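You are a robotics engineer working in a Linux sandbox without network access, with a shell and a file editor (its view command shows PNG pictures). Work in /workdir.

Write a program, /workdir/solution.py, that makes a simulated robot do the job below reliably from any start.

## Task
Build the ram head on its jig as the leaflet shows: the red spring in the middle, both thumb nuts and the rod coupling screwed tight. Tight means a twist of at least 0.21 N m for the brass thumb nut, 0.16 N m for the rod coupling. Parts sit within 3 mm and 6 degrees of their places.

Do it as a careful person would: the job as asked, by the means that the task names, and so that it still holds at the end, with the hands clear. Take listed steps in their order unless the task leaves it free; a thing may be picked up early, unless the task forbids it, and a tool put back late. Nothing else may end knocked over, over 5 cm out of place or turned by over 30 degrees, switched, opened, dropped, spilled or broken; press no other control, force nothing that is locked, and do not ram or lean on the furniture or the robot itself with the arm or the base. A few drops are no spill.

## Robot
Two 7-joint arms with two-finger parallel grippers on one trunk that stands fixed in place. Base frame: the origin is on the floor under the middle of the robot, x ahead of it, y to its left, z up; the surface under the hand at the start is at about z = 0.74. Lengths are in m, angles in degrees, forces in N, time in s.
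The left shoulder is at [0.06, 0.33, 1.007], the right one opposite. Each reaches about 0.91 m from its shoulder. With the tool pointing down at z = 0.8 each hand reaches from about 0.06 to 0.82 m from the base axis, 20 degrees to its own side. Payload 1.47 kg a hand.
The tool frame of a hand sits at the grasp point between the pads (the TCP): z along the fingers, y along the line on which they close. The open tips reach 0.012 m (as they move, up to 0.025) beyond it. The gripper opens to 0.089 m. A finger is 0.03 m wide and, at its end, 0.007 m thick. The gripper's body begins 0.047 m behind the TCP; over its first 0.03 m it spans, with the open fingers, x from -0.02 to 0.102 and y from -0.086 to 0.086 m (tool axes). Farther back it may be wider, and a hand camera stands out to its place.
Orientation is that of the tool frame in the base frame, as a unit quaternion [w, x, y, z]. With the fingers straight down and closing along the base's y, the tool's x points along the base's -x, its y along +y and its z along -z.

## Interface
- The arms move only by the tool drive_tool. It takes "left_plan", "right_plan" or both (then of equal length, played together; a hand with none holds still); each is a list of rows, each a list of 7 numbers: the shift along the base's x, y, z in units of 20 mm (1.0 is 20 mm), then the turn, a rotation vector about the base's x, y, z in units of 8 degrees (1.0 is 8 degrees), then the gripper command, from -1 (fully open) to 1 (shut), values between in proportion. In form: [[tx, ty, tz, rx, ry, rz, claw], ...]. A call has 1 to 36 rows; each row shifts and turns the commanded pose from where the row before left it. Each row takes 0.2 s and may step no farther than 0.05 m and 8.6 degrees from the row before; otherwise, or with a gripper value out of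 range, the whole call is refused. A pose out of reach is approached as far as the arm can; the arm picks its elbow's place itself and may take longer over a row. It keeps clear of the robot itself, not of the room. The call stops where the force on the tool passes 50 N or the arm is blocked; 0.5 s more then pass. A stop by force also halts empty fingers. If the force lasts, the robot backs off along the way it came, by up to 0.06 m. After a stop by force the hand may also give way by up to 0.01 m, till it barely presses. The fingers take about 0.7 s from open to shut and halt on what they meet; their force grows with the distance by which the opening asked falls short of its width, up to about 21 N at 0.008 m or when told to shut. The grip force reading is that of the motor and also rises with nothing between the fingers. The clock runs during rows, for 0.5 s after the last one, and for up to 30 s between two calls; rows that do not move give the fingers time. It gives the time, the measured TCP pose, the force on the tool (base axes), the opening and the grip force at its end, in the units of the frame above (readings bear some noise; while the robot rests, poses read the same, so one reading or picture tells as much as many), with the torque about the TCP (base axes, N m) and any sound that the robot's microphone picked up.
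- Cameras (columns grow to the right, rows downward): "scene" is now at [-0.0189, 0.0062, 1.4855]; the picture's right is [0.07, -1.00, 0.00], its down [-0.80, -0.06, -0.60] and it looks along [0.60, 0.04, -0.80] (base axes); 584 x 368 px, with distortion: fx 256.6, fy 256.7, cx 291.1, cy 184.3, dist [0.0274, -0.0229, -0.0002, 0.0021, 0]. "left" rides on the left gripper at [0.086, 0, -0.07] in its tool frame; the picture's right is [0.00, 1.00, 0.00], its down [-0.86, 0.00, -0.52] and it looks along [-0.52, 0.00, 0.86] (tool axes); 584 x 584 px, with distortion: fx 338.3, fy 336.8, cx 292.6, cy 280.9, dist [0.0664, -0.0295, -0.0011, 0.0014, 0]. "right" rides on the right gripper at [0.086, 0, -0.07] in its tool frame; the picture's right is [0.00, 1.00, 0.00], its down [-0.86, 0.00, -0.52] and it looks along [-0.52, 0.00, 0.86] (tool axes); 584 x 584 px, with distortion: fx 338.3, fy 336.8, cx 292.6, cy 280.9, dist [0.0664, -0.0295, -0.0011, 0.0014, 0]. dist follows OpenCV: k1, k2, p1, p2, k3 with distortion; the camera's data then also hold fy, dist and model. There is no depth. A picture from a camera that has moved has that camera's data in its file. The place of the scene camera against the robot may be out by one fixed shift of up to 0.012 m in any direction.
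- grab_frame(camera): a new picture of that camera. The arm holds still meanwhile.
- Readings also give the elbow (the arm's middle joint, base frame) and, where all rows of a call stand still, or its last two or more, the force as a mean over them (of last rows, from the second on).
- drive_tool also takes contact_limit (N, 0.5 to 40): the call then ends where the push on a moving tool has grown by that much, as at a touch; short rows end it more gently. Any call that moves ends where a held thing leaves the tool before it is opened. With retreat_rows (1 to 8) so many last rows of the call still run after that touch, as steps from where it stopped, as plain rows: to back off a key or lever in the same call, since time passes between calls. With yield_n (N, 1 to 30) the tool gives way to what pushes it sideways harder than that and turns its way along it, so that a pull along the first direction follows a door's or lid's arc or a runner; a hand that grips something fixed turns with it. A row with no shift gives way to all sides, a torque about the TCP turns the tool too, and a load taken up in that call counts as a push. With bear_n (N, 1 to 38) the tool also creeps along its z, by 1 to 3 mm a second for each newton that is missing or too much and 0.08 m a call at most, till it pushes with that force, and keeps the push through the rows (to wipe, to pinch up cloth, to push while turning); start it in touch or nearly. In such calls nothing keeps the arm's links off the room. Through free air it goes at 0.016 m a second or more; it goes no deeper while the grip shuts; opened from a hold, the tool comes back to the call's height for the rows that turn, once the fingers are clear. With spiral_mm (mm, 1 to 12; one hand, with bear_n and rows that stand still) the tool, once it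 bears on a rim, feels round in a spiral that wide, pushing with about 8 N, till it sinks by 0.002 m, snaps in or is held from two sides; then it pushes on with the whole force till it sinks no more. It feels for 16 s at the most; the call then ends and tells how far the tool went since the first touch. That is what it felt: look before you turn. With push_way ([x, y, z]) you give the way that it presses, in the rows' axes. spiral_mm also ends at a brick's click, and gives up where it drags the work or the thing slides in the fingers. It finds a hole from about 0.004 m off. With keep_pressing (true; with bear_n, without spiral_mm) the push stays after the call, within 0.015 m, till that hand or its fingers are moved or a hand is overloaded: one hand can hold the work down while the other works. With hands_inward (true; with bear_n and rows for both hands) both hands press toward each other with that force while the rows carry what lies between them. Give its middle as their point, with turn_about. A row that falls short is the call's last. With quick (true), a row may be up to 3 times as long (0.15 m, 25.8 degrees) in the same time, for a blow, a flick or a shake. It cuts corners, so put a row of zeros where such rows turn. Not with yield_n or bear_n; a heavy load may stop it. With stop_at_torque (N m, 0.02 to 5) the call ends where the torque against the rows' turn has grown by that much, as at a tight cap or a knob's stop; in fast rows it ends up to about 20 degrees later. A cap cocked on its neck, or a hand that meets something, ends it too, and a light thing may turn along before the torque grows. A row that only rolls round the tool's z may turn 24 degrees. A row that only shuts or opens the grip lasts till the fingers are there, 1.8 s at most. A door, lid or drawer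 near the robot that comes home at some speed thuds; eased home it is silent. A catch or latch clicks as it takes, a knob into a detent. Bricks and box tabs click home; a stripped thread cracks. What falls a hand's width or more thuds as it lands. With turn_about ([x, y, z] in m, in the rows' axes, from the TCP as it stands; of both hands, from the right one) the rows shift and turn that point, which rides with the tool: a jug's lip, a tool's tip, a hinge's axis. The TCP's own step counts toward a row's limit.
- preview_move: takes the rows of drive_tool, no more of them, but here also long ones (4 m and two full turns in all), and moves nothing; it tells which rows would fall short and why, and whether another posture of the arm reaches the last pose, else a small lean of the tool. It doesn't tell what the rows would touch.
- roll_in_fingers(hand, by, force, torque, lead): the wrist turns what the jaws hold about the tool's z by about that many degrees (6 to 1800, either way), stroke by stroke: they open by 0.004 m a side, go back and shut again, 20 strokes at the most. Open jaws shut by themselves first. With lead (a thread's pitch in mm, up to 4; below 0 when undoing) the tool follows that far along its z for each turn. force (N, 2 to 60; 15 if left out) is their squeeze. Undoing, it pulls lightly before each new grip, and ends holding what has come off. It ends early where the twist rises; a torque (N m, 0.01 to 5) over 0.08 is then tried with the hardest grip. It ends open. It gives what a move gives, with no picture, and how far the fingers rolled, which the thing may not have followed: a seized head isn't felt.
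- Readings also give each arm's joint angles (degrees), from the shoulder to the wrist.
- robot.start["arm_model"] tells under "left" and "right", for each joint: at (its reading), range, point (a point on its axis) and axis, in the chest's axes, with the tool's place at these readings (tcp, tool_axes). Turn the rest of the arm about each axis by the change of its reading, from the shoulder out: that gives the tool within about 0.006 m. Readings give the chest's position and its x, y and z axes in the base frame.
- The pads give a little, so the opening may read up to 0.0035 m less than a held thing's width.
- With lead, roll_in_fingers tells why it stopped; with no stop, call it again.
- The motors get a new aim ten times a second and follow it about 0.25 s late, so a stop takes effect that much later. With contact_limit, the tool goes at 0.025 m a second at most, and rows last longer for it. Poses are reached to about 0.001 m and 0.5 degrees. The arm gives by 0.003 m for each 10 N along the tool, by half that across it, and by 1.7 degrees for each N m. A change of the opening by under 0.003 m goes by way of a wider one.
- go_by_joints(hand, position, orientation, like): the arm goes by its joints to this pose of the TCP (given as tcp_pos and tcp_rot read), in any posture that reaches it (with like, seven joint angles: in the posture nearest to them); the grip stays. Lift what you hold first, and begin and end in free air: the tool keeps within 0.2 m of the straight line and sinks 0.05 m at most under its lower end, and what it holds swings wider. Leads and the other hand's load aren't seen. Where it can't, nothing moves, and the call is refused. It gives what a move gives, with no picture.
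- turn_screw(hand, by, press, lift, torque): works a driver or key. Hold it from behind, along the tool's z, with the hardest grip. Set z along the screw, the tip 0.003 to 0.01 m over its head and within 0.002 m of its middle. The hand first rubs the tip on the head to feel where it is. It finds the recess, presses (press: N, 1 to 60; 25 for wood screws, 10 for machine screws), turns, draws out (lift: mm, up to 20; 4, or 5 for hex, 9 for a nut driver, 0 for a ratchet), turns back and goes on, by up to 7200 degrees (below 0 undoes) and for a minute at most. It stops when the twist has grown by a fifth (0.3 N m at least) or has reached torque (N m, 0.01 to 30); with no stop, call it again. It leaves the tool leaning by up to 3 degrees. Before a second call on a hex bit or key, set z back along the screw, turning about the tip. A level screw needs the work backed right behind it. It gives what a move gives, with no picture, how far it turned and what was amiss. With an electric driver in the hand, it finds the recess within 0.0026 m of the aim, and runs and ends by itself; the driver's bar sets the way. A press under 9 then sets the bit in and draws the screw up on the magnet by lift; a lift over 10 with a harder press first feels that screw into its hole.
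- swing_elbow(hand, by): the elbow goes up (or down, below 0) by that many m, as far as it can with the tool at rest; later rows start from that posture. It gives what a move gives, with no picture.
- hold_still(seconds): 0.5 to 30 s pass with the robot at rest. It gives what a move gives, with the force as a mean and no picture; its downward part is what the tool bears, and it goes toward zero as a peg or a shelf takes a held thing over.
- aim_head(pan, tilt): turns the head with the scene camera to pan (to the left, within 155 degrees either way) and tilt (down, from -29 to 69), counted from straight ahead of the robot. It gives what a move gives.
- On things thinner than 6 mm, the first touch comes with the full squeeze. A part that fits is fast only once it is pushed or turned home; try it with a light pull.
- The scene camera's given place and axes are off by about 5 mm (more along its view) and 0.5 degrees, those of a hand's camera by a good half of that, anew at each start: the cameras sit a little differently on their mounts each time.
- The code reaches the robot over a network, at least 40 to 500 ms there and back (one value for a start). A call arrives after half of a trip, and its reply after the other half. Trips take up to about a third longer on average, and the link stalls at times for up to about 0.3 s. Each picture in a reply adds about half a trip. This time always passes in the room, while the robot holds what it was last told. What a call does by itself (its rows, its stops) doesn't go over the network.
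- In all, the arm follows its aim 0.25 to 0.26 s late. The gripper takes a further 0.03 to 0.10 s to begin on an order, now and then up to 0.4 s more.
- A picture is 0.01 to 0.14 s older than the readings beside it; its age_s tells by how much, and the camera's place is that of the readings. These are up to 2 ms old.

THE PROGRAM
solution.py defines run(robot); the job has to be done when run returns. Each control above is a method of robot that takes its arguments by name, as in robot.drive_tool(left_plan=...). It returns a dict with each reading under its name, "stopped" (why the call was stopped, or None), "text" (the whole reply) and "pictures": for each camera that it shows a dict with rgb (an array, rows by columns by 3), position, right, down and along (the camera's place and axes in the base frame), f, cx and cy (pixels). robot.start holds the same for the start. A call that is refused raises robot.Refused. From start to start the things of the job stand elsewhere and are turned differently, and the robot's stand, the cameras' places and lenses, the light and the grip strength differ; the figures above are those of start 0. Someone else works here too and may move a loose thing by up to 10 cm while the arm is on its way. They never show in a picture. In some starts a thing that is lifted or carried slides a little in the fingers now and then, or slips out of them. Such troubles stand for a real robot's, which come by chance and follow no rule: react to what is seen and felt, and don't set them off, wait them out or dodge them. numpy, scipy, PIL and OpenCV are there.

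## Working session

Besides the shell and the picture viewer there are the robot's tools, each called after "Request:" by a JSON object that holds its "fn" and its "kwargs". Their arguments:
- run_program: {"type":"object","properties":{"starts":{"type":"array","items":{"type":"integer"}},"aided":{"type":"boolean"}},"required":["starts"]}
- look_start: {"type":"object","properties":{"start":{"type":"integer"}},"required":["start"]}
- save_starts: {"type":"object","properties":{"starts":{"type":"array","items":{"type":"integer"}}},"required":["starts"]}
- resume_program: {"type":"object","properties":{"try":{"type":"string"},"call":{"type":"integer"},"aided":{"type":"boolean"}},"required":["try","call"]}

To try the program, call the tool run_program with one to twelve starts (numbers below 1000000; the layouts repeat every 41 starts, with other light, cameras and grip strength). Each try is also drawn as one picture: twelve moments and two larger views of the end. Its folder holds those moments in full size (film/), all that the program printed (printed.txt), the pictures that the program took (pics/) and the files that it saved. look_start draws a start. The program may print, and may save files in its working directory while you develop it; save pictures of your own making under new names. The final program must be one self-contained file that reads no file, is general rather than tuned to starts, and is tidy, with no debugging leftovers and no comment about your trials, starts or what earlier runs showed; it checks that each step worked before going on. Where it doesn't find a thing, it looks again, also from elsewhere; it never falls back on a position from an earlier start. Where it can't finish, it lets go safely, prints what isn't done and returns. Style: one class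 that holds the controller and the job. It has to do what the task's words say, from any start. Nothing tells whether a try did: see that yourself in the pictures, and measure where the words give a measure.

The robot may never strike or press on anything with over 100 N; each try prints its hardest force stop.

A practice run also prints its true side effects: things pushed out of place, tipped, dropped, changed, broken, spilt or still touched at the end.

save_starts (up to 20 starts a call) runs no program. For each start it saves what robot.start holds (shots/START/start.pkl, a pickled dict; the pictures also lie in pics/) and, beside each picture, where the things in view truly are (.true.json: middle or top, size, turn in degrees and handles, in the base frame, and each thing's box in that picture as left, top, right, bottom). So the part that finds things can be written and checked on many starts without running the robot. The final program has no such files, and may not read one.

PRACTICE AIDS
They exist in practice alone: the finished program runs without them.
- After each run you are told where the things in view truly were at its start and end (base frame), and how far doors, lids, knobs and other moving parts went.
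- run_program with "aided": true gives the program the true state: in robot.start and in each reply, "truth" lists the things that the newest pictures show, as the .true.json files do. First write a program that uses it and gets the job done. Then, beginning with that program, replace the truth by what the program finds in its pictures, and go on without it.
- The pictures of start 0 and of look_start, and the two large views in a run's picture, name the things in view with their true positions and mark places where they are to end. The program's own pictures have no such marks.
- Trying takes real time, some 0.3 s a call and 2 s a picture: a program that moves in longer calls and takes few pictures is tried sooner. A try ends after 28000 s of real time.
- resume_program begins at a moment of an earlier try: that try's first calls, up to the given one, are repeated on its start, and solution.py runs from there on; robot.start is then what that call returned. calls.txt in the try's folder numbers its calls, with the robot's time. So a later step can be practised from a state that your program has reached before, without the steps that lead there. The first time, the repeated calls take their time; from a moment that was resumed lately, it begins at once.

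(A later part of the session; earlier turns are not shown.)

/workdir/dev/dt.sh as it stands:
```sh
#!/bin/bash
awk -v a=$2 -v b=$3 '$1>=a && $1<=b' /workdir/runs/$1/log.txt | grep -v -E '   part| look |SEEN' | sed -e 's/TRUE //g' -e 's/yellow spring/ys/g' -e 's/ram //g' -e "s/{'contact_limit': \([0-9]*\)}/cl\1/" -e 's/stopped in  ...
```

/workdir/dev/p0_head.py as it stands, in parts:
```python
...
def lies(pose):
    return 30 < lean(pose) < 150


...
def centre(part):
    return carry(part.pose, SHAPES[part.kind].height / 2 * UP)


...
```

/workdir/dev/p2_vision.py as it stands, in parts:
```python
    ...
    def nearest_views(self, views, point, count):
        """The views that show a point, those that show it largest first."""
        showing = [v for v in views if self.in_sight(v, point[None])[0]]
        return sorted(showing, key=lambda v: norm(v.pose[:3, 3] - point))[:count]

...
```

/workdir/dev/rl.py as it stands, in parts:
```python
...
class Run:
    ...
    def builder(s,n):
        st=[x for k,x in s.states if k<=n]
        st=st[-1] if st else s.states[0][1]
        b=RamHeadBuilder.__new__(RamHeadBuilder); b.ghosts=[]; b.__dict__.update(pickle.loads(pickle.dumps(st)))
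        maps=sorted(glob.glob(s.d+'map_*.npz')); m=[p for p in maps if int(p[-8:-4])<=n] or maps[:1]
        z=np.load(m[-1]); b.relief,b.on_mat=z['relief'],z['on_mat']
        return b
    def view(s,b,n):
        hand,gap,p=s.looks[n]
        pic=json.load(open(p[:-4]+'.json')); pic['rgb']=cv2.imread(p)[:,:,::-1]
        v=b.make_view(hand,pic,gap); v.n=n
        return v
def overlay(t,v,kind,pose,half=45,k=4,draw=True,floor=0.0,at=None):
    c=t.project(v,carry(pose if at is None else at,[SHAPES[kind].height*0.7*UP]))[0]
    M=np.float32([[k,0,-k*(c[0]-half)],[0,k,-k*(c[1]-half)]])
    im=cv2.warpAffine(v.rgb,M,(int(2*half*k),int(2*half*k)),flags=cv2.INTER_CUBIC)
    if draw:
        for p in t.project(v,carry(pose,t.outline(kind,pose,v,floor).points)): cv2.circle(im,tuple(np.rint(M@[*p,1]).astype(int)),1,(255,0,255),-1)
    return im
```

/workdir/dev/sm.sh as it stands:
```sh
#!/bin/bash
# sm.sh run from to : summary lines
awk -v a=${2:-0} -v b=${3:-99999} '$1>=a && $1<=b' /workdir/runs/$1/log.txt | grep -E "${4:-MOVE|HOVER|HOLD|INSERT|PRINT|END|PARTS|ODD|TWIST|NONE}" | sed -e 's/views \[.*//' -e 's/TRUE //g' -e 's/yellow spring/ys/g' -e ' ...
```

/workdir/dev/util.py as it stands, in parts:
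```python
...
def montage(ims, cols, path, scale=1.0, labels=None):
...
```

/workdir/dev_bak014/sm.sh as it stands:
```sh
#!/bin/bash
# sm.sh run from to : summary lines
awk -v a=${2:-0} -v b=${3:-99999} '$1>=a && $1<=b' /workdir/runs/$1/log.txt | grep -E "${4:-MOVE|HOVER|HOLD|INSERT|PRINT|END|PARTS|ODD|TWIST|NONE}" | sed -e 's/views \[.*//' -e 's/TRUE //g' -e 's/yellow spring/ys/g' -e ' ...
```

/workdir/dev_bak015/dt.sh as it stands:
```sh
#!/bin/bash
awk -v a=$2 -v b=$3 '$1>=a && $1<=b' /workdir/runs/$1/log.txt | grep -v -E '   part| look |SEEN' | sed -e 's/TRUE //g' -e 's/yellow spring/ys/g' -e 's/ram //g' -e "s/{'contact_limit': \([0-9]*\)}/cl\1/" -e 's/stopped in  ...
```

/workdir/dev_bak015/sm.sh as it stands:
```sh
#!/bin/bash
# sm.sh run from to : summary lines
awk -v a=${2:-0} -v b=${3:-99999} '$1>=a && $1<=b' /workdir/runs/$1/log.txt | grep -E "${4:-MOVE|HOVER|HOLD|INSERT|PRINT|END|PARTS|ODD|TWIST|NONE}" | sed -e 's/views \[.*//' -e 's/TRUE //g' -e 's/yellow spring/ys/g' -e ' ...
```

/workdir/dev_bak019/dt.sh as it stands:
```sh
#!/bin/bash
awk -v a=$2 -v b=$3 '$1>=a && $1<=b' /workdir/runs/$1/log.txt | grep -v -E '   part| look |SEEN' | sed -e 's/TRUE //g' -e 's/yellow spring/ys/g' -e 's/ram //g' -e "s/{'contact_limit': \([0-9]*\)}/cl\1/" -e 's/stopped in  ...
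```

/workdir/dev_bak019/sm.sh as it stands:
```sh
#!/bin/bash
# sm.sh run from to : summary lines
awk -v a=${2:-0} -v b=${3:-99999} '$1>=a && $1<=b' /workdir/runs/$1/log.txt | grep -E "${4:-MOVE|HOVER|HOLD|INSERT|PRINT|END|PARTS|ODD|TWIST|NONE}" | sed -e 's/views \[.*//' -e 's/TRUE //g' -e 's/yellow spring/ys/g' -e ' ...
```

Request:
{"fn": "run_program", "kwargs": {"starts": [125,130,85,100,131,138], "aided": true}}

```text
start 125: the program ran to its end; ended at 2817 s after 1061 calls; force stops 0; side effects: none; picture: runs/021_start125/film.png
truly, at the start (base frame, m): ram punch middle [0.494, 0.237, 0.77], turned 85.0 degrees; red spring middle [0.538, -0.118, 0.752], turned -113.0 degrees; ram punch middle [0.653, 0.191, 0.75], turned 29.0 degrees; yellow spring middle [0.633, -0.276, 0.752], turned -128.0 degrees; ram punch middle [0.579, 0.164, 0.77], turned 73.0 degrees; yellow spring middle [0.698, -0.072, 0.752], turned -103.0 degrees; ram punch middle [0.653, 0.424, 0.774], turned 24.0 degrees; yellow spring middle [0.795, -0.066, 0.752], turned -61.0 degrees; ram punch middle [0.575, 0.031, 0.77], turned -39.0 degrees; yellow spring middle [0.713, -0.128, 0.752], turned -75.0 degrees; ram punch middle [0.561, 0.105, 0.77], turned 62.0 degrees; yellow spring middle [0.646, -0.082, 0.752], turned -103.0 degrees; ram punch middle [0.711, 0.451, 0.77], turned -47.0 degrees; yellow spring middle [0.622, -0.147, 0.752], turned -106.0 degrees; ram back plate middle [0.818, 0.275, 0.76], turned -79.0 degrees; spacer sleeve middle [0.515, 0.173, 0.758], turned 64.0 degrees
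truly, at the end (base frame, m): ram back plate middle [0.71, 0.071, 0.848], turned -90.0 degrees; brass thumb nut middle [0.71, 0.132, 0.843], turned -63.0 degrees; brass thumb nut middle [0.71, 0.008, 0.843], turned 156.0 degrees; rod coupling middle [0.71, 0.071, 0.874], turned -20.0 degrees
259 Setback: no loose punch was found
306 Setback: the part slipped out of the fingers
389 Setback: the punch would not go down at its place
391 Setback: the part slipped out of the fingers
497 Setback: the part slipped out of the fingers
922 Setback: the coupling is not where it was seen
1061 The ram head is built.

start 130: the program ran to its end; ended at 1514 s after 508 calls; force stops 0; side effects: none; picture: runs/021_start130/film.png
truly, at the start (base frame, m): ram punch middle [0.457, 0.134, 0.77], turned 139.0 degrees; red spring middle [0.503, -0.281, 0.752], turned -104.0 degrees; ram punch middle [0.783, 0.317, 0.77], turned 32.0 degrees; yellow spring middle [0.73, -0.465, 0.752], turned -80.0 degrees; ram punch middle [0.61, -0.189, 0.77], turned 11.0 degrees; yellow spring middle [0.588, -0.112, 0.752], turned -99.0 degrees; ram punch middle [0.609, -0.065, 0.77], turned 49.0 degrees; yellow spring middle [0.669, -0.266, 0.752], turned -110.0 degrees; ram punch middle [0.413, 0.182, 0.77], turned 106.0 degrees; yellow spring middle [0.681, -0.362, 0.752], turned -127.0 degrees; ram punch middle [0.581, 0.019, 0.77], turned 162.0 degrees; yellow spring middle [0.548, -0.153, 0.752], turned -77.0 degrees; ram punch middle [0.73, 0.311, 0.77], turned 24.0 degrees; yellow spring middle [0.572, -0.29, 0.752], turned -168.0 degrees; ram back plate middle [0.793, 0.166, 0.76], turned -171.0 degrees; spacer sleeve middle [0.662, -0.445, 0.758], turned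 48.0 degrees
truly, at the end (base frame, m): ram back plate middle [0.709, -0.08, 0.848], turned 90.0 degrees; brass thumb nut middle [0.71, -0.018, 0.842], turned -104.0 degrees; brass thumb nut middle [0.71, -0.142, 0.842], turned -73.0 degrees; rod coupling middle [0.709, -0.08, 0.874], turned -26.0 degrees
508 The ram head is built.

start 85: the program ran to its end; ended at 2057 s after 944 calls; force stops 0; side effects: none; picture: runs/021_start85/film.png
truly, at the start (base frame, m): ram punch middle [0.684, 0.123, 0.77], turned -161.0 degrees; red spring middle [0.589, -0.371, 0.752], turned -58.0 degrees; ram punch middle [0.74, 0.129, 0.77], turned 64.0 degrees; yellow spring middle [0.495, -0.355, 0.752], turned -74.0 degrees; ram punch middle [0.472, 0.057, 0.77], turned -138.0 degrees; yellow spring middle [0.66, -0.199, 0.752], turned -92.0 degrees; ram punch middle [0.372, 0.001, 0.77], turned 17.0 degrees; yellow spring middle [0.551, -0.174, 0.752], turned -97.0 degrees; ram punch middle [0.408, 0.273, 0.77], turned -6.0 degrees; yellow spring middle [0.701, -0.251, 0.752], turned -93.0 degrees; ram punch middle [0.725, 0.077, 0.77], turned 148.0 degrees; yellow spring middle [0.429, -0.068, 0.752], turned -70.0 degrees; ram punch middle [0.586, 0.1, 0.77], turned -97.0 degrees; yellow spring middle [0.447, -0.197, 0.752], turned 97.0 degrees; ram back plate middle [0.732, 0.292, 0.76], turned -104.0 degrees; spacer sleeve middle [0.716, -0.023, 0.758], turned -149.0 degrees
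truly, at the end (base frame, m): ram back plate middle [0.611, -0.029, 0.848], turned -90.0 degrees; brass thumb nut middle [0.61, 0.032, 0.842], turned -126.0 degrees; brass thumb nut middle [0.61, -0.092, 0.843], turned -74.0 degrees; rod coupling middle [0.737, -0.047, 0.755], turned 107.0 degrees; ram head leaflet middle [0.867, -0.117, 0.873], turned -88.0 degrees
74 Setback: the part slipped out of the fingers
472 Setback: the part slipped out of the fingers
655 Setback: the part slipped out of the fingers
704 Setback: no way was found to bring a coupling to its seat
751 Setback: no way was found to bring a coupling to its seat
800 Setback: no way was found to bring a coupling to its seat
848 Setback: no way was found to bring a coupling to its seat
897 Setback: no way was found to bring a coupling to its seat
944 Setback: no way was found to bring a coupling to its seat
944 Traceback (most recent call last):
  File "solution.py", line 1861, in run
    b.build()
    ~~~~~~~^^
  File "solution.py", line 1673, in build
    sure = (sure or self.attempt(self.recover)) and self.attempt(self.advance)
                    ~~~~~~~~~~~~^^^^^^^^^^^^^^
  File "solution.py", line 1824, in attempt
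    return super().attempt(f)
           ~~~~~~~~~~~~~~~^^^
  File "solution.py", line 1651, in attempt
    action(*arguments)
    ~~~~~~^^^^^^^^^^^^
  File "solution.py", line 1820, in f
    try: action(*a)
         ~~~~~~^^^^
  File "solution.py", line 1815, in recover
    if self.undone() and self.undone()[0].patience < PATIENCE - 19: raise KeyboardInterrupt('GAVE UP (dbg)')
                                                                    ^^^^^^^^^^^^^^^^^^^^^^^^^^^^^^^^^^^^^^^^
KeyboardInterrupt: GAVE UP (dbg)

start 100: the program ran to its end; ended at 2225 s after 906 calls; force stops 0; side effects: none; picture: runs/021_start100/film.png
truly, at the start (base frame, m): ram punch middle [0.345, 0.235, 0.77], turned 175.0 degrees; red spring middle [0.415, -0.43, 0.752], turned 142.0 degrees; ram punch middle [0.556, 0.242, 0.77], turned -28.0 degrees; yellow spring middle [0.519, -0.503, 0.752], turned -81.0 degrees; ram punch middle [0.569, 0.318, 0.77], turned 21.0 degrees; yellow spring middle [0.661, -0.277, 0.752], turned -94.0 degrees; ram punch middle [0.487, -0.097, 0.75], turned 94.0 degrees; yellow spring middle [0.55, -0.303, 0.752], turned -109.0 degrees; ram punch middle [0.477, 0.132, 0.77], turned -152.0 degrees; yellow spring middle [0.657, -0.389, 0.752], turned -103.0 degrees; ram punch middle [0.451, -0.053, 0.77], turned -41.0 degrees; yellow spring middle [0.488, -0.279, 0.752], turned -83.0 degrees; ram punch middle [0.672, 0.28, 0.77], turned -14.0 degrees; yellow spring middle [0.399, -0.285, 0.752], turned -112.0 degrees; ram back plate middle [0.714, 0.087, 0.76], turned -90.0 degrees; spacer sleeve middle [0.611, -0.396, 0.758], turned -145.0 degrees
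truly, at the end (base frame, m): ram back plate middle [0.61, -0.13, 0.848], turned -90.0 degrees; brass thumb nut middle [0.61, -0.068, 0.843], turned -10.0 degrees; brass thumb nut middle [0.61, -0.192, 0.843], turned 114.0 degrees; rod coupling middle [0.61, -0.13, 0.874], turned 41.0 degrees
177 Setback: the part slipped out of the fingers
511 Setback: the part slipped out of the fingers
623 Setback: the part slipped out of the fingers
781 Setback: the part slipped out of the fingers
906 The ram head is built.

start 131: the program ran to its end; ended at 2430 s after 860 calls; force stops 0; side effects: none; picture: runs/021_start131/film.png
truly, at the start (base frame, m): ram punch middle [0.656, 0.176, 0.77], turned -57.0 degrees; red spring middle [0.617, -0.387, 0.752], turned -172.0 degrees; ram punch middle [0.845, -0.085, 0.77], turned 108.0 degrees; yellow spring middle [0.657, -0.548, 0.752], turned -144.0 degrees; ram punch middle [0.479, 0.016, 0.77], turned -108.0 degrees; yellow spring middle [0.71, -0.234, 0.752], turned -92.0 degrees; ram punch middle [0.536, -0.034, 0.77], turned -163.0 degrees; yellow spring middle [0.6, -0.269, 0.752], turned -86.0 degrees; ram punch middle [0.647, 0.221, 0.77], turned -173.0 degrees; yellow spring middle [0.575, -0.35, 0.752], turned -77.0 degrees; ram punch middle [0.628, 0.312, 0.77], turned 105.0 degrees; yellow spring middle [0.477, -0.205, 0.752], turned -63.0 degrees; ram punch middle [0.544, -0.081, 0.77], turned 88.0 degrees; yellow spring middle [0.424, -0.158, 0.752], turned -74.0 degrees; ram back plate middle [0.774, 0.127, 0.76], turned 78.0 degrees; spacer sleeve middle [0.401, -0.229, 0.758], turned 32.0 degrees
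truly, at the end (base frame, m): ram punch middle [0.619, -0.08, 0.783], turned -122.0 degrees; red spring middle [0.617, -0.387, 0.752], turned -172.0 degrees; ram punch middle [0.639, -0.116, 0.783], turned 73.0 degrees; yellow spring middle [0.657, -0.548, 0.752], turned -144.0 degrees; ram punch middle [0.66, -0.079, 0.783], turned -134.0 degrees; yellow spring middle [0.71, -0.234, 0.752], turned -92.0 degrees; yellow spring middle [0.6, -0.269, 0.752], turned -86.0 degrees; ram punch middle [0.639, -0.044, 0.783], turned -146.0 degrees; yellow spring middle [0.575, -0.35, 0.752], turned -77.0 degrees; ram punch middle [0.681, -0.044, 0.783], turned 67.0 degrees; yellow spring middle [0.477, -0.205, 0.752], turned -63.0 degrees; ram punch middle [0.574, -0.047, 0.756], turned 128.0 degrees; yellow spring middle [0.424, -0.158, 0.752], turned -74.0 degrees; ram back plate middle [0.774, 0.127, 0.76], turned 78.0 degrees; spacer sleeve middle [0.401, -0.229, 0.758], turned 32.0 degrees; spacer sleeve middle [0.61, -0.205, 0.758], turned -1.0 degrees
91 Setback: the part slipped out of the fingers
292 Setback: no way was found to bring a punch to its seat
379 Setback: no loose punch was found
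479 Setback: no way was found to bring a punch to its seat
578 Setback: no way was found to bring a punch to its seat
668 Setback: no way was found to bring a punch to its seat
767 Setback: no way was found to bring a punch to its seat
860 Setback: the punch is not where it was seen
860 Traceback (most recent call last):
  File "solution.py", line 1861, in run
    b.build()
    ~~~~~~~^^
  File "solution.py", line 1673, in build
    sure = (sure or self.attempt(self.recover)) and self.attempt(self.advance)
                    ~~~~~~~~~~~~^^^^^^^^^^^^^^
  File "solution.py", line 1824, in attempt
    return super().attempt(f)
           ~~~~~~~~~~~~~~~^^^
  File "solution.py", line 1651, in attempt
    action(*arguments)
    ~~~~~~^^^^^^^^^^^^
  File "solution.py", line 1820, in f
    try: action(*a)
         ~~~~~~^^^^
  File "solution.py", line 1815, in recover
    if self.undone() and self.undone()[0].patience < PATIENCE - 19: raise KeyboardInterrupt('GAVE UP (dbg)')
                                                                    ^^^^^^^^^^^^^^^^^^^^^^^^^^^^^^^^^^^^^^^^
KeyboardInterrupt: GAVE UP (dbg)

start 138: the program ran to its end; ended at 2823 s after 1084 calls; force stops 0; side effects: none; picture: runs/021_start138/film.png
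truly, at the start (base frame, m): ram punch middle [0.349, 0.173, 0.77], turned 125.0 degrees; red spring middle [0.593, -0.392, 0.752], turned -108.0 degrees; ram punch middle [0.428, 0.174, 0.77], turned 138.0 degrees; yellow spring middle [0.492, -0.349, 0.752], turned -112.0 degrees; ram punch middle [0.433, 0.322, 0.77], turned -156.0 degrees; yellow spring middle [0.568, -0.234, 0.752], turned -108.0 degrees; ram punch middle [0.518, 0.038, 0.75], turned -4.0 degrees; yellow spring middle [0.556, -0.289, 0.752], turned -90.0 degrees; ram punch middle [0.501, 0.353, 0.77], turned 135.0 degrees; yellow spring middle [0.679, -0.279, 0.752], turned -62.0 degrees; ram punch middle [0.454, -0.059, 0.77], turned -5.0 degrees; yellow spring middle [0.502, -0.123, 0.752], turned -88.0 degrees; ram punch middle [0.718, 0.29, 0.77], turned -172.0 degrees; yellow spring middle [0.491, -0.286, 0.752], turned -115.0 degrees; ram back plate middle [0.698, 0.143, 0.76], turned 166.0 degrees; spacer sleeve middle [0.659, -0.431, 0.758], turned 120.0 degrees
truly, at the end (base frame, m): ram back plate middle [0.61, -0.079, 0.848], turned 90.0 degrees; spacer sleeve middle [0.61, -0.142, 0.81], turned -171.0 degrees; brass thumb nut middle [0.61, -0.142, 0.843], turned 53.0 degrees; brass thumb nut middle [0.61, -0.018, 0.842], turned -103.0 degrees; rod coupling middle [0.61, -0.079, 0.874], turned 83.0 degrees
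171 Setback: the part slipped out of the fingers
234 Setback: the part slipped out of the fingers
446 Setback: the part slipped out of the fingers
733 Setback: the part slipped out of the fingers
851 Setback: the part slipped out of the fingers
1084 The ram head is built.
```

```bash
cd /workdir/dev; for s in 125 130; do grep -E "SCREW|TWIST" ../runs/021_start$s/log.txt | cut -c1-150; done; echo == 125; ./sm.sh 021_start125 0 620 "PRINT|ODD|HUNT|cands|PARTS|MOVE.*stop|SLID" | cut -c1-200;  ./sm.sh 021_start125 915 970 "PRINT|ODD|HUNT|cands|HOVER|MOVE"
```

```text
 843 1898.0 SCREW thumb nut left [  0.709   0.009   0.867 150.042   4.      0.   ] spare [0.003]
 856 2087.6   TWIST 0.293
 879 2122.9 SCREW thumb nut left [  0.71    0.132   0.865 160.042   0.      0.   ] spare [0.029]
 892 2313.0   TWIST 0.293
1044 2634.1 SCREW coupling left [  0.709   0.071   0.888 160.042   3.      0.   ] spare [0.019]
1056 2809.0   TWIST 0.268
 413  874.0 SCREW thumb nut right [   0.709   -0.142    0.865 -160.087    0.       0.   ] spare [0.032]
 425 1055.3   TWIST 0.299
 447 1086.9 SCREW thumb nut right [   0.708   -0.019    0.866 -150.087    4.       0.   ] spare [0.008]
 459 1271.5   TWIST 0.326
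 491 1319.8 SCREW coupling right [   0.709   -0.08     0.888 -160.087    2.       0.   ] spare [0.018]
 503 1505.5   TWIST 0.206
== 125
 76 162.1 HUNT punch [0.653 0.194 0.751] r 0.037 
 76 162.1 cands 0.6 took [('punch', 0.62, 86, [0.652, 0.191, 0.752])] left [('punch', 0.62, 86, [0.652, 0.191, 0.752]), ('punch', 0.53, 79, [0.651, 0.191, 0.755]), ('punch', 0.51, 78, [0.652
 99 212.5 HUNT punch [0.71 0.07 0.804] r 0.120 
 108 259.2 HUNT punch [0.817 0.274 0.742] r 0.100 
 117 305.0 HUNT punch [0.64 0.325 0.751] r 0.130 
 117 305.0 cands 0.38 took [] left [('punch', 0.62, 86, [0.652, 0.191, 0.752]), ('punch', 0.53, 79, [0.651, 0.191, 0.755]), ('punch', 0.51, 78, [0.652, 0.191, 0.755])]
 117 305.0 ODDpunch [0.653, 0.191, 0.75] tilt 85
 117 305.0 PARTS 490s jig [0.7097 0.0703 0.7415] yaw 0.04 missing {'punch': 1} 
 117 305.0 ODD punch [0.6481 0.2209 0.7493] lean 86 score 0.62
 209 485.2 MOVE punch #5 left stop 86>86 w22 p14 cost 0.9 from [0.653 0.186 0.771] yaw 278 tilt -0 to [0.463 0.009 0.771] yaw 250 tilt -0 across -9 depth 6.5 (4s, real 1024)
 225 514.1 MOVE punch #5 left stop 86>0 w22 p14 cost 4.3 from [ 0.458 -0.005 0.775] yaw 70 tilt -30 to [ 0.441 -0.141 0.793] yaw 60 tilt 56 across 6 depth 3.0 (1s, real 1061)
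 259 571.1 PRINT Setback: no loose punch was found
 297 624.7 PARTS 24s jig [0.7097 0.0703 0.7415] yaw 0.04 missing {} 
 306 671.8 PRINT Setback: the part slipped out of the fingers
 343 719.2 PARTS 22s jig [0.7097 0.0703 0.7415] yaw 0.04 missing {} 
 389 816.9 PRINT Setback: the punch would not go down at its place
 391 822.5 PRINT Setback: the part slipped out of the fingers
 438 913.1 HUNT punch [ 0.74 -0.201 0.751] r 0.035 
 438 913.1 HUNT thumb nut [ 0.74 -0.201 0.751] r 0.035 
 438 913.1 cands 0.6 took [('thumb', 1.1, 2, [0.739, -0.201, 0.75])] left [('thumb', 1.09, 2, [0.739, -0.201, 0.75]), ('thumb', 1.03, 3, [0.739, -0.201, 0.75]), ('thumb', 0.94, 14, [0.74, -0
 447 934.4 HUNT punch [0.424 0.019 0.751] r 0.035 
 470 984.1 HUNT punch [0.71 0.07 0.804] r 0.120 
 481 1036.0 HUNT punch [0.817 0.275 0.742] r 0.100 
 490 1081.7 HUNT punch [0.64 0.325 0.751] r 0.130 
 490 1081.7 cands 0.38 took [('punch', 0.59, 86, [0.423, 0.019, 0.752])] left [('thumb', 1.09, 2, [0.739, -0.201, 0.75]), ('thumb', 1.03, 3, [0.739, -0.201, 0.75]), ('thumb', 0.94, 14, [0.74
 490 1081.7 ODDpunch [0.422, 0.019, 0.75] tilt 85
 490 1081.7 PARTS 385s jig [0.7097 0.0703 0.7415] yaw 0.04 missing {} 
 490 1081.7 ODD thumb nut [ 0.7385 -0.2013 0.7419] lean 2 score 1.10
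 490 1081.7 ODD punch [0.452 0.0251 0.7493] lean 86 score 0.59
 490 1081.7 MOVE punch #6 left stop 86>0 w22 p14 cost 5.0 from [0.399 0.014 0.773] yaw 191 tilt 50 to [0.478 0.007 0.797] yaw 200 tilt -36 across -9 depth 4.0 (0s, real 2004)
 497 1126.9 PRINT Setback: the part slipped out of the fingers
 544 1223.9 HUNT punch [0.409 0.029 0.751] r 0.036 
 567 1276.8 HUNT punch [0.71 0.07 0.804] r 0.120 
 578 1330.2 HUNT punch [0.817 0.275 0.742] r 0.100 
 587 1376.0 HUNT punch [0.64 0.325 0.751] r 0.130 
 587 1376.0 cands 0.38 took [('punch', 0.59, 86, [0.409, 0.03, 0.752])] left [('punch', 0.59, 86, [0.409, 0.03, 0.752]), ('punch', 0.57, 82, [0.409, 0.03, 0.753]), ('punch', 0.57, 82, [0.409
 587 1376.0 ODDpunch [0.409, 0.029, 0.75] tilt 85
 587 1376.0 PARTS 370s jig [0.7097 0.0703 0.7415] yaw 0.04 missing {} 
 587 1376.0 ODD punch [0.4388 0.0342 0.7493] lean 86 score 0.59
 587 1376.0 MOVE punch #6 left stop 86>0 w22 p14 cost 6.7 from [0.385 0.027 0.773] yaw 188 tilt 50 to [ 0.479 -0.003 0.797] yaw 170 tilt -36 across -9 depth 4.0 (0s, real 2488)
 918 2357.0 MOVE coupling #19 right stop 104>20 w30 p14 cost 4.3 from [0.443 0.003 0.773] yaw -190 tilt 50 to [ 0.472 -0.002 0.774] yaw -190 tilt -34 across 0 depth 2.0 (1s, real 3831)
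 922 2362.4 HOVER coupling score 0.25 col 1.00 shift [ 3.2 -0.5 0. ] punch err [-212.6 -68.9 -26.6] tilt 0
 922 2362.4 PRINT Setback: the coupling is not where it was seen
```

```bash
cd /workdir/dev; echo == 85; ./sm.sh 021_start85 650 760 "PRINT|ODD|HUNT|cands|FORCED" | cut -c1-200; echo == 131; ./sm.sh 021_start131 85 860 "PRINT|ODD|FORCED|MOVE.*stop|HOVER.*tilt [1-9]" | cut -c1-200
cat > f8.py <<'EOF'
from rl import *
ims=[]
r=Run('021_start85'); b=r.builder(704)
for n in [k for k in r.looks if k<=704][-3:]:
    ims.append(overlay(b,r.view(b,n),'coupling',b.loose[-1].pose,half=150,k=1))
r=Run('021_start131'); b=r.builder(292); p=[q for q in b.loose if lies(q.pose)][0]
vs=[r.view(b,k) for k in r.looks if 200<k<=292]
for v in b.nearest_views(vs,centre(p),5):
    ims.append(overlay(b,v,'punch',p.pose,half=100,k=1.5))
montage(ims,4,'/tmp/m.png')
EOF
python3 f8.py
```

```text
== 85
 653 1497.8 FORCED DROP coupling part 0.96 foot [ 0.6118 -0.0408 0.8911]
 655 1500.5 PRINT Setback: the part slipped out of the fingers
 704 1573.9 HUNT coupling [ 0.739 -0.046 0.749] r 0.036 
 704 1573.9 cands 0.6 took [('coupl', 0.63, 90, [0.737, -0.047, 0.755])] left [('coupl', 0.43, 144, [0.742, -0.044, 0.76]), ('coupl', 0.4, 0, [0.744, -0.045, 0.757]), ('coupl', 0.38, 162, [0
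 704 1573.9 cands 0.38 took [] left [('coupl', 0.43, 144, [0.742, -0.044, 0.76]), ('coupl', 0.4, 0, [0.744, -0.045, 0.757]), ('coupl', 0.38, 162, [0.735, -0.047, 0.759])]
 704 1573.9 ODDrod coupling [0.737, -0.047, 0.755] tilt 90
 704 1573.9 ODD coupling [ 0.7527 -0.0422 0.7551] lean 90 score 0.63
 704 1573.9 PRINT Setback: no way was found to bring a coupling to its seat
 751 1673.2 HUNT coupling [ 0.741 -0.045 0.749] r 0.035 
 751 1673.2 cands 0.6 took [('coupl', 0.66, 90, [0.738, -0.047, 0.755])] left [('coupl', 0.43, 11, [0.744, -0.046, 0.76]), ('coupl', 0.42, 9, [0.744, -0.044, 0.759]), ('coupl', 0.42, 144, [0
 751 1673.2 cands 0.38 took [] left [('coupl', 0.43, 11, [0.744, -0.046, 0.76]), ('coupl', 0.42, 9, [0.744, -0.044, 0.759]), ('coupl', 0.42, 144, [0.746, -0.046, 0.76])]
 751 1673.2 ODDrod coupling [0.737, -0.047, 0.755] tilt 90
 751 1673.2 ODD coupling [ 0.7538 -0.0423 0.7551] lean 90 score 0.66
 751 1673.2 PRINT Setback: no way was found to bring a coupling to its seat
== 131
 89 187.1 FORCED DROP punch part 0.00 foot [ 0.5451 -0.0814 0.865 ]
 91 189.9 PRINT Setback: the part slipped out of the fingers
 193 471.7 ODDpunch [0.574, -0.047, 0.756] tilt 72
 193 471.7 ODD punch [ 0.5557 -0.0694 0.7492] lean 72 score 0.45
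 292 685.5 PRINT Setback: no way was found to bring a punch to its seat
 379 923.0 ODDpunch [0.574, -0.047, 0.756] tilt 72
 379 923.0 PRINT Setback: no loose punch was found
 479 1227.0 ODDpunch [0.574, -0.047, 0.756] tilt 72
 479 1227.0 ODD punch [ 0.5558 -0.0692 0.7492] lean 72 score 0.49
 479 1227.0 PRINT Setback: no way was found to bring a punch to its seat
 578 1535.0 ODDpunch [0.574, -0.047, 0.756] tilt 72
 578 1535.0 ODD punch [ 0.5555 -0.068 0.7448] lean 54 score 0.42
 578 1535.0 PRINT Setback: no way was found to bring a punch to its seat
 668 1817.4 ODDpunch [0.574, -0.047, 0.756] tilt 72
 668 1817.4 ODD punch [ 0.5556 -0.0694 0.7492] lean 72 score 0.47
 668 1817.4 PRINT Setback: no way was found to bring a punch to its seat
 767 2118.8 ODDpunch [0.574, -0.047, 0.756] tilt 72
 767 2118.8 ODD punch [ 0.5558 -0.0695 0.7492] lean 72 score 0.49
 767 2118.8 PRINT Setback: no way was found to bring a punch to its seat
 857 2395.9 ODDpunch [0.574, -0.047, 0.756] tilt 72
 857 2395.9 ODD punch [ 0.5554 -0.0697 0.7474] lean 73 score 0.50
 857 2395.9 MOVE punch #6 left stop 73>86 w60 p14 cost 5.6 from [ 0.568 -0.042 0.775] yaw 138 tilt 0 to [0.446 0. 0.769] yaw 130 tilt 0 across 9 depth 6.2 (6s, real 4322)
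 860 2429.8 HOVER punch score 0.32 col 0.69 shift [0.1 0.7 0. ] punch err [ 0.5 -0.8 0.2] tilt 72
 860 2429.8 PRINT Setback: the punch is not where it was seen
 860 2429.8 PRINT Traceback (most recent call last):
```

View /tmp/m.png

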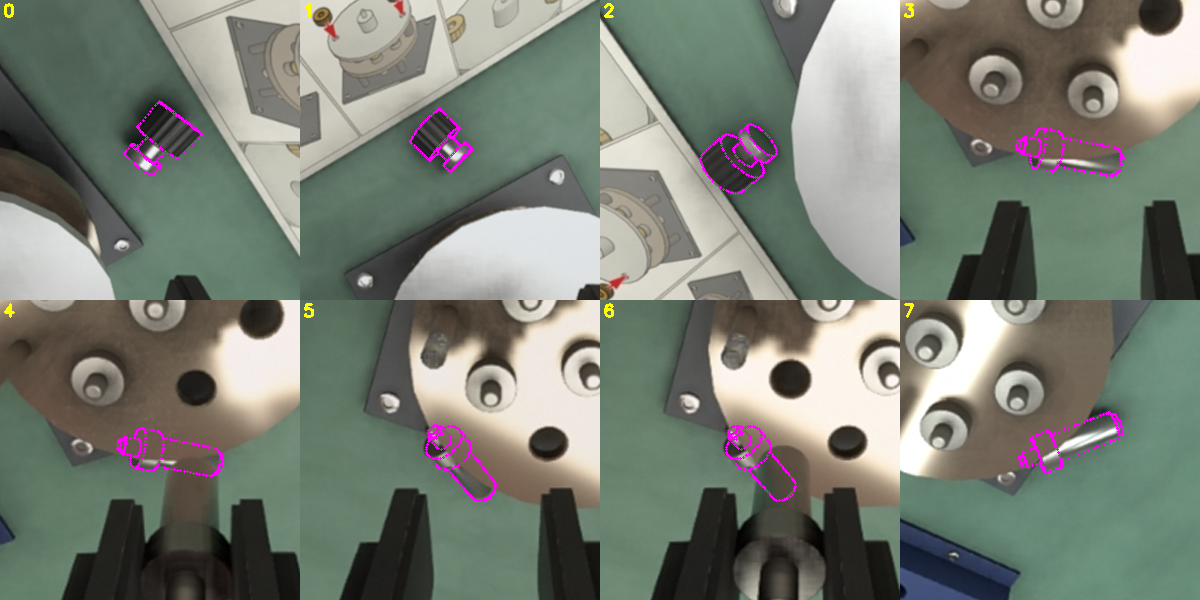

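```bash
cd /workdir/dev; ./sm.sh 021_start125 296 392 "PRINT|MOVE|HOVER|HOLD|INSERT"; ./dt.sh 021_start125 366 391 215 | sed -e 's/ J \[.*E \[[^]]*\]//' | grep -v -E "MOVE|HOVER|HOLD|PRINT"| head -30; ./sm.sh 021_start125 895 1045 "PRINT|MOVE|HOVER|HOLD|INSERT|ODD"; ./dt.sh 021_start125 903 918 215 | sed -e 's/ J \[.*E \[[^]]*\]//' | grep -v -E "MOVE|HOVER|HOLD|PRINT"
```

```text
 297 624.7 MOVE punch #6 left SEAT cost 3.1 from [0.643 0.428 0.807] yaw 160 tilt 30 to [0.73 0.045 0.826] yaw 90 tilt 30 across 0 depth 3.5 (7s, real 1277)
 302 664.3 HOVER punch score 0.91 col 1.00 shift [-0.1 -0.2 0. ] punch err [-0.4 -0.3 0.2] tilt 0
 306 671.8 PRINT Setback: the part slipped out of the fingers
 343 719.2 MOVE punch #6 left SEAT cost 3.9 from [0.659 0.427 0.807] yaw 200 tilt -20 to [0.73 0.042 0.829] yaw 270 tilt -20 across 0 depth 2.0 (7s, real 1417)
 348 759.0 HOVER punch score 0.58 col 1.00 shift [-3.5 -0.9 0. ] punch err [-3.2 -1. -2.7] tilt 0
 355 771.6 HOLD punch score 0.43/0.43 d [ 0. -0. -2.] a 0.1 prior punch err [-0.5 -4.2 -2.6] tilt 0
 389 816.9 INSERT punch False calls 34 rest [ 1.3 -3.5 22.3]
 389 816.9 PRINT Setback: the punch would not go down at its place
 391 822.5 PRINT Setback: the part slipped out of the fingers
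 366 787.0 . drive left 1 cl8 [0.729 0.0458 0.8609] [270. -19.7 -0.2] foot [ 19.1 -32.8 54.4] gap 0.0219 F [-0.5 0.2 -0.5] 
 367 788.3 . drive left 2 cl4 [0.7294 0.0454 0.8543] [270. -19.7 0. ] foot [ 19.7 -33.2 47.8] gap 0.0219 F [0.2 -0.4 -0.7] STOP 1 (left hand): touch
 368 789.6 . drive left 2 cl8 [0.7298 0.0455 0.8543] [270. -19.7 0. ] foot [ 20.1 -33.1 47.8] gap 0.0219 F [0.2 -0.1 0.1] STOP 1 (left hand): touch
 369 791.0 . drive left 2 cl8 [0.7292 0.0457 0.8545] [269.9 -19.9 0.3] foot [ 19.8 -33.2 48.1] gap 0.0219 F [0.5 -0.1 1.5] STOP 2 (left hand): touch
 370 792.0 . drive left 1 cl8 [0.7306 0.0425 0.8598] [270.6 -19.9 0.1] foot [ 21.1 -36.3 53.4] gap 0.0219 F [0.5 0.2 -0.6] 
 371 793.4 . drive left 2 cl4 [0.7311 0.0416 0.8539] [270.4 -20. 0.3] foot [ 21.8 -37.4 47.5] gap 0.0219 F [-0.3 -0.3 -0.5] STOP 2 (left hand): touch
 372 794.7 . drive left 2 cl8 [0.732 0.0419 0.8541] [270.1 -19.9 -0. ] foot [ 22.3 -36.9 47.7] gap 0.0219 F [0.3 -0.7 1.2] STOP 1 (left hand): touch
 373 796.0 . drive left 2 cl8 [0.7313 0.0414 0.8536] [270. -20.1 0.2] foot [ 21.9 -37.7 47.2] gap 0.0219 F [-0.5 -1.0 0.2] STOP 2 (left hand): touch
 374 797.0 . drive left 1 cl8 [0.7309 0.0437 0.8604] [270.3 -20. -0.2] foot [ 21. -35.3 54. ] gap 0.0219 F [-0.1 -0.2 -0.4] 
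 375 798.4 . drive left 2 cl4 [0.7313 0.0432 0.8539] [270.2 -20. -0.2] foot [ 21.4 -35.8 47.5] gap 0.0219 F [0.5 -0.3 0.3] STOP 2 (left hand): touch
 376 799.7 . drive left 2 cl8 [0.7325 0.044 0.854 ] [270. -20. 0.2] foot [ 23.1 -34.9 47.6] gap 0.0215 F [-0.1 0.8 0.2] STOP 2 (left hand): touch
 377 801.0 . drive left 2 cl8 [0.7318 0.0423 0.8537] [269.9 -20.2 0.3] foot [ 22.5 -36.9 47.3] gap 0.0215 F [-0.3 -0.4 0.6] STOP 2 (left hand): touch
 378 802.0 . drive left 1 cl8 [0.7289 0.044 0.8596] [270.2 -19.9 -0.2] foot [ 19. -34.8 53.2] gap 0.0215 F [0.3 1.0 -1.2] 
 379 803.5 . drive left 2 cl4 [0.7292 0.0421 0.8536] [270.1 -20. -0.1] foot [ 19.4 -36.8 47.2] gap 0.0215 F [0.7 -0.7 0.2] STOP 2 (left hand): touch
 380 804.8 . drive left 2 cl8 [0.7288 0.0418 0.8535] [270. -20. 0.3] foot [ 19.5 -37.2 47.1] gap 0.0215 F [0.1 -0.3 0.6] STOP 2 (left hand): touch
 381 806.2 . drive left 2 cl8 [0.7288 0.042 0.8534] [269.9 -20.2 0.3] foot [ 19.5 -37.2 47. ] gap 0.0215 F [-0.3 -0.8 0.4] STOP 2 (left hand): touch
 382 807.4 . drive left 1 cl8 [0.7291 0.0487 0.8616] [270.2 -19.7 -0.2] foot [ 19.2 -29.9 55.1] gap 0.0215 F [0.3 -0.3 -1.5] 
 383 808.7 . drive left 2 cl4 [0.7291 0.0475 0.8536] [270.2 -19.7 -0.2] foot [ 19.2 -31.1 47.1] gap 0.0215 F [-1.3 -0.1 1.2] STOP 1 (left hand): touch
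 384 810.0 . drive left 2 cl8 [0.7295 0.0473 0.8533] [270.2 -19.6 -0.3] foot [ 19.5 -31.2 46.8] gap 0.0215 F [0.2 -0.2 0.9] STOP 2 (left hand): touch
 385 811.3 . drive left 2 cl8 [0.7301 0.0478 0.8524] [270.2 -19.8 -0.1] foot [ 20.3 -30.9 46. ] gap 0.0215 F [-0.2 0.2 -0.5] STOP 2 (left hand): touch
 386 812.6 . drive left 1 cl8 [0.7304 0.0391 0.8621] [270.3 -19.8 -0.1] foot [ 20.6 -39.6 55.7] gap 0.0215 F [-0.1 -0.2 -1.7] 
 387 814.2 . drive left 2 cl4 [0.7313 0.0401 0.8525] [270.2 -19.7 -0. ] foot [ 21.6 -38.5 46. ] gap 0.0215 F [0.5 1.1 -1.1] STOP 2 (left hand): touch
 388 815.5 . drive left 2 cl8 [0.7308 0.04 0.8514] [270.2 -19.7 -0. ] foot [ 21.1 -38.6 44.9] gap 0.0215 F [-0.3 -0.4 -1.2] STOP 2 (left hand): touch
 389 816.9 . drive left 2 cl8 [0.7315 0.0393 0.8507] [270. -19.8 0.2] foot [ 22.1 -39.4 44.3] gap 0.0215 F [0.0 -0.5 -1.7] STOP 2 (left hand): touch
 389 816.9 INSERT punch False calls 34 rest [ 1.3 -3.5 22.3]
 390 818.1 . drive left 2 [0.7296 0.0414 0.8857] [270.1 -19.9 -0. ] foot [ 19.9 -37.4 79.3] gap 0.0215 F [0.3 -0.8 -1.6] 
 391 822.5 . drive left 16 [ 0.4685 -0.0051 0.888 ] [160.5 -20.1 -0.2] gap 0.0 F [-0.1 0.4 0.0] STOP 16 (left hand): the held thing left the tool; the commanded pose is no
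 895 2315.2 MOVE coupling #19 right SEAT cost 2.8 from [ 0.711 -0.281 0.774] yaw -180 tilt 16 to [0.704 0.067 0.891] yaw -150 tilt 16 across 0 depth 0.0 (4s, real 3766)
 899 2328.2 HOVER coupling score 0.86 col 1.00 shift [-0.4 -0.3 0. ] spacer sleeve err [ 7. -288.7 -51.5] tilt 0
 899 2328.2 MOVE coupling #19 right stop 180>105 w30 p14 cost 2.8 from [ 0.711 -0.272 0.776] yaw -220 tilt 55 to [ 0.466 -0.001 0.774] yaw -190 tilt -20 across 0 depth 8.0 (0s, real 3784)
 902 2332.6 HOVER coupling score 0.85 col 1.00 shift [-4.6 1.9 0. ] spacer sleeve err [ 7.3 -286.3 -51.5] tilt 0
 902 2332.6 MOVE coupling #19 right stop 180>105 w30 p14 cost 2.6 from [ 0.707 -0.27 0.776] yaw -220 tilt 55 to [ 0.466 -0.001 0.774] yaw -190 tilt -20 across 0 depth 8.0 (0s, real 3791)
 905 2335.3 HOVER coupling score 0.85 col 1.00 shift [0. 0.1 0. ] spacer sleeve err [ 7.3 -286.1 -51.5] tilt 0
 913 2348.6 HOLD coupling score 0.17/0.25 d [-1.7 0. -2.7] a -0.3 SLID prior ys err [-215.3 -66.7 4.7] tilt 0 fit ys err [-215.9 -66.6 7.9] tilt 0
 918 2357.0 MOVE coupling #19 right stop 104>20 w30 p14 cost 4.3 from [0.443 0.003 0.773] yaw -190 tilt 50 to [ 0.472 -0.002 0.774] yaw -190 tilt -34 across 0 depth 2.0 (1s, real 3831)
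 922 2362.4 HOVER coupling score 0.25 col 1.00 shift [ 3.2 -0.5 0. ] punch err [-212.6 -68.9 -26.6] tilt 0
 922 2362.4 PRINT Setback: the coupling is not where it was seen
1004 2538.3 ODD coupling [0.4374 0.0077 0.7567] lean 90 score 0.63
1004 2538.3 MOVE coupling #19 right stop 90>20 w30 p14 cost 4.8 from [0.46 0.004 0.775] yaw -9 tilt 35 to [0.448 0.002 0.774] yaw -10 tilt -35 across 1 depth 2.0 (1s, real 4182)
1009 2577.9 HOVER coupling score 0.76 col 1.00 shift [0.6 0.9 0. ] punch err [-213.3 -64. -26.3] tilt 0
1017 2591.1 HOLD coupling score 0.33/0.37 d [-0.7 -0. -0.3] a -0.3 prior ys err [-205. -70.3 14.1] tilt 0
1021 2598.6 MOVE coupling #19 left SEAT cost 1.0 from [0.459 0.001 0.771] yaw 140 tilt 3 to [0.709 0.071 0.888] yaw 160 tilt 3 across 0 depth 3.5 (1s, real 4261)
1026 2610.6 HOVER coupling score 0.94 col 1.00 shift [-11.3 3.6 0. ] punch err [-219.3 -66.4 -24.5] tilt 0
1026 2610.6 MOVE coupling #19 left SEAT cost 0.5 from [0.448 0.004 0.771] yaw 140 tilt 3 to [0.709 0.071 0.888] yaw 160 tilt 3 across 0 depth 3.5 (0s, real 4281)
1029 2614.5 HOVER coupling score 0.92 col 1.00 shift [0. 0.4 0. ] punch err [-219.3 -66. -24.5] tilt 0
1036 2625.7 HOLD coupling score 0.47/0.48 d [-1.1 0. 1.3] a -0.5 prior back plate err [ 1.3 0.4 62. ] tilt 0
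1040 2630.6 INSERT coupling True calls 4 rest [0.3 0.2 7.2]
 903 2334.2 . drive right 2 [ 0.7069 -0.2707 0.8413] [-219.6 54.7 0.4] gap 0.045 F [-0.9 -0.6 0.5] 
 906 2338.3 . drive right 3 cl6 [ 0.7068 -0.2708 0.7978] [-219.5 55.5 0.5] gap 0.045 F [0.5 0.0 0.4] 
 907 2339.8 . drive right 2 cl6 [ 0.707 -0.2686 0.776 ] [-220.2 55.2 -0.4] gap 0.045 F [-0.6 0.8 -0.1] 
 908 2341.1 . drive right 1 [ 0.7071 -0.269 0.7764] [-220.7 54.7 -0.5] gap 0.0296 F [0.8 -1.4 0.7] 
 909 2342.7 . drive right 4 [ 0.7068 -0.2701 0.8547] [-220.6 54.6 -0.4] foot [ 8.1 -349.7 112.3] gap 0.0296 F [-0.3 -0.2 -1.0] 
 910 2345.9 . drive right 12 [ 0.4637 -0.0034 0.8568] [-189.8 -20. 0.1] foot [-243.1 -74.2 101.2] gap 0.0296 F [-0.1 0.5 -1.7] 
 911 2347.4 . drive right 1 cl8 [0.4661 0.001 0.837 ] [-190.4 -20.3 0.2] foot [-240.8 -69.9 81.4] gap 0.0296 F [0.0 -0.1 -0.3] 
 914 2350.6 . drive right 1 [ 0.4662 -0.0013 0.8377] [-190.4 -20.3 0.2] foot [-241.2 -72.1 85.2] gap 0.0296 F [0.0 0.1 -0.8] 
 915 2353.4 . drive right 3 cl4 [ 0.4666 -0.0008 0.7839] [-190.2 -20.1 0.7] foot [-240.8 -71.7 31.4] gap 0.0296 F [-0.3 -0.4 -1.6] 
 916 2354.6 . drive right 1 cl3 [0.4664 0.0001 0.78 ] [-190. -20.1 0.7] foot [-241. -70.7 27.5] gap 0.0291 F [-0.3 0.6 -0.7] STOP 1 (right hand): touch
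 917 2355.7 . drive right 1 [ 0.4667 -0.0001 0.7801] [-190.1 -19.9 0.7] gap 0.0448 F [-0.4 0.2 0.0] 
 918 2357.0 . drive right 3 [ 0.4666 -0.0018 0.8363] [-190.1 -20. 0.5] gap 0.0448 F [0.0 0.3 0.0] 
```

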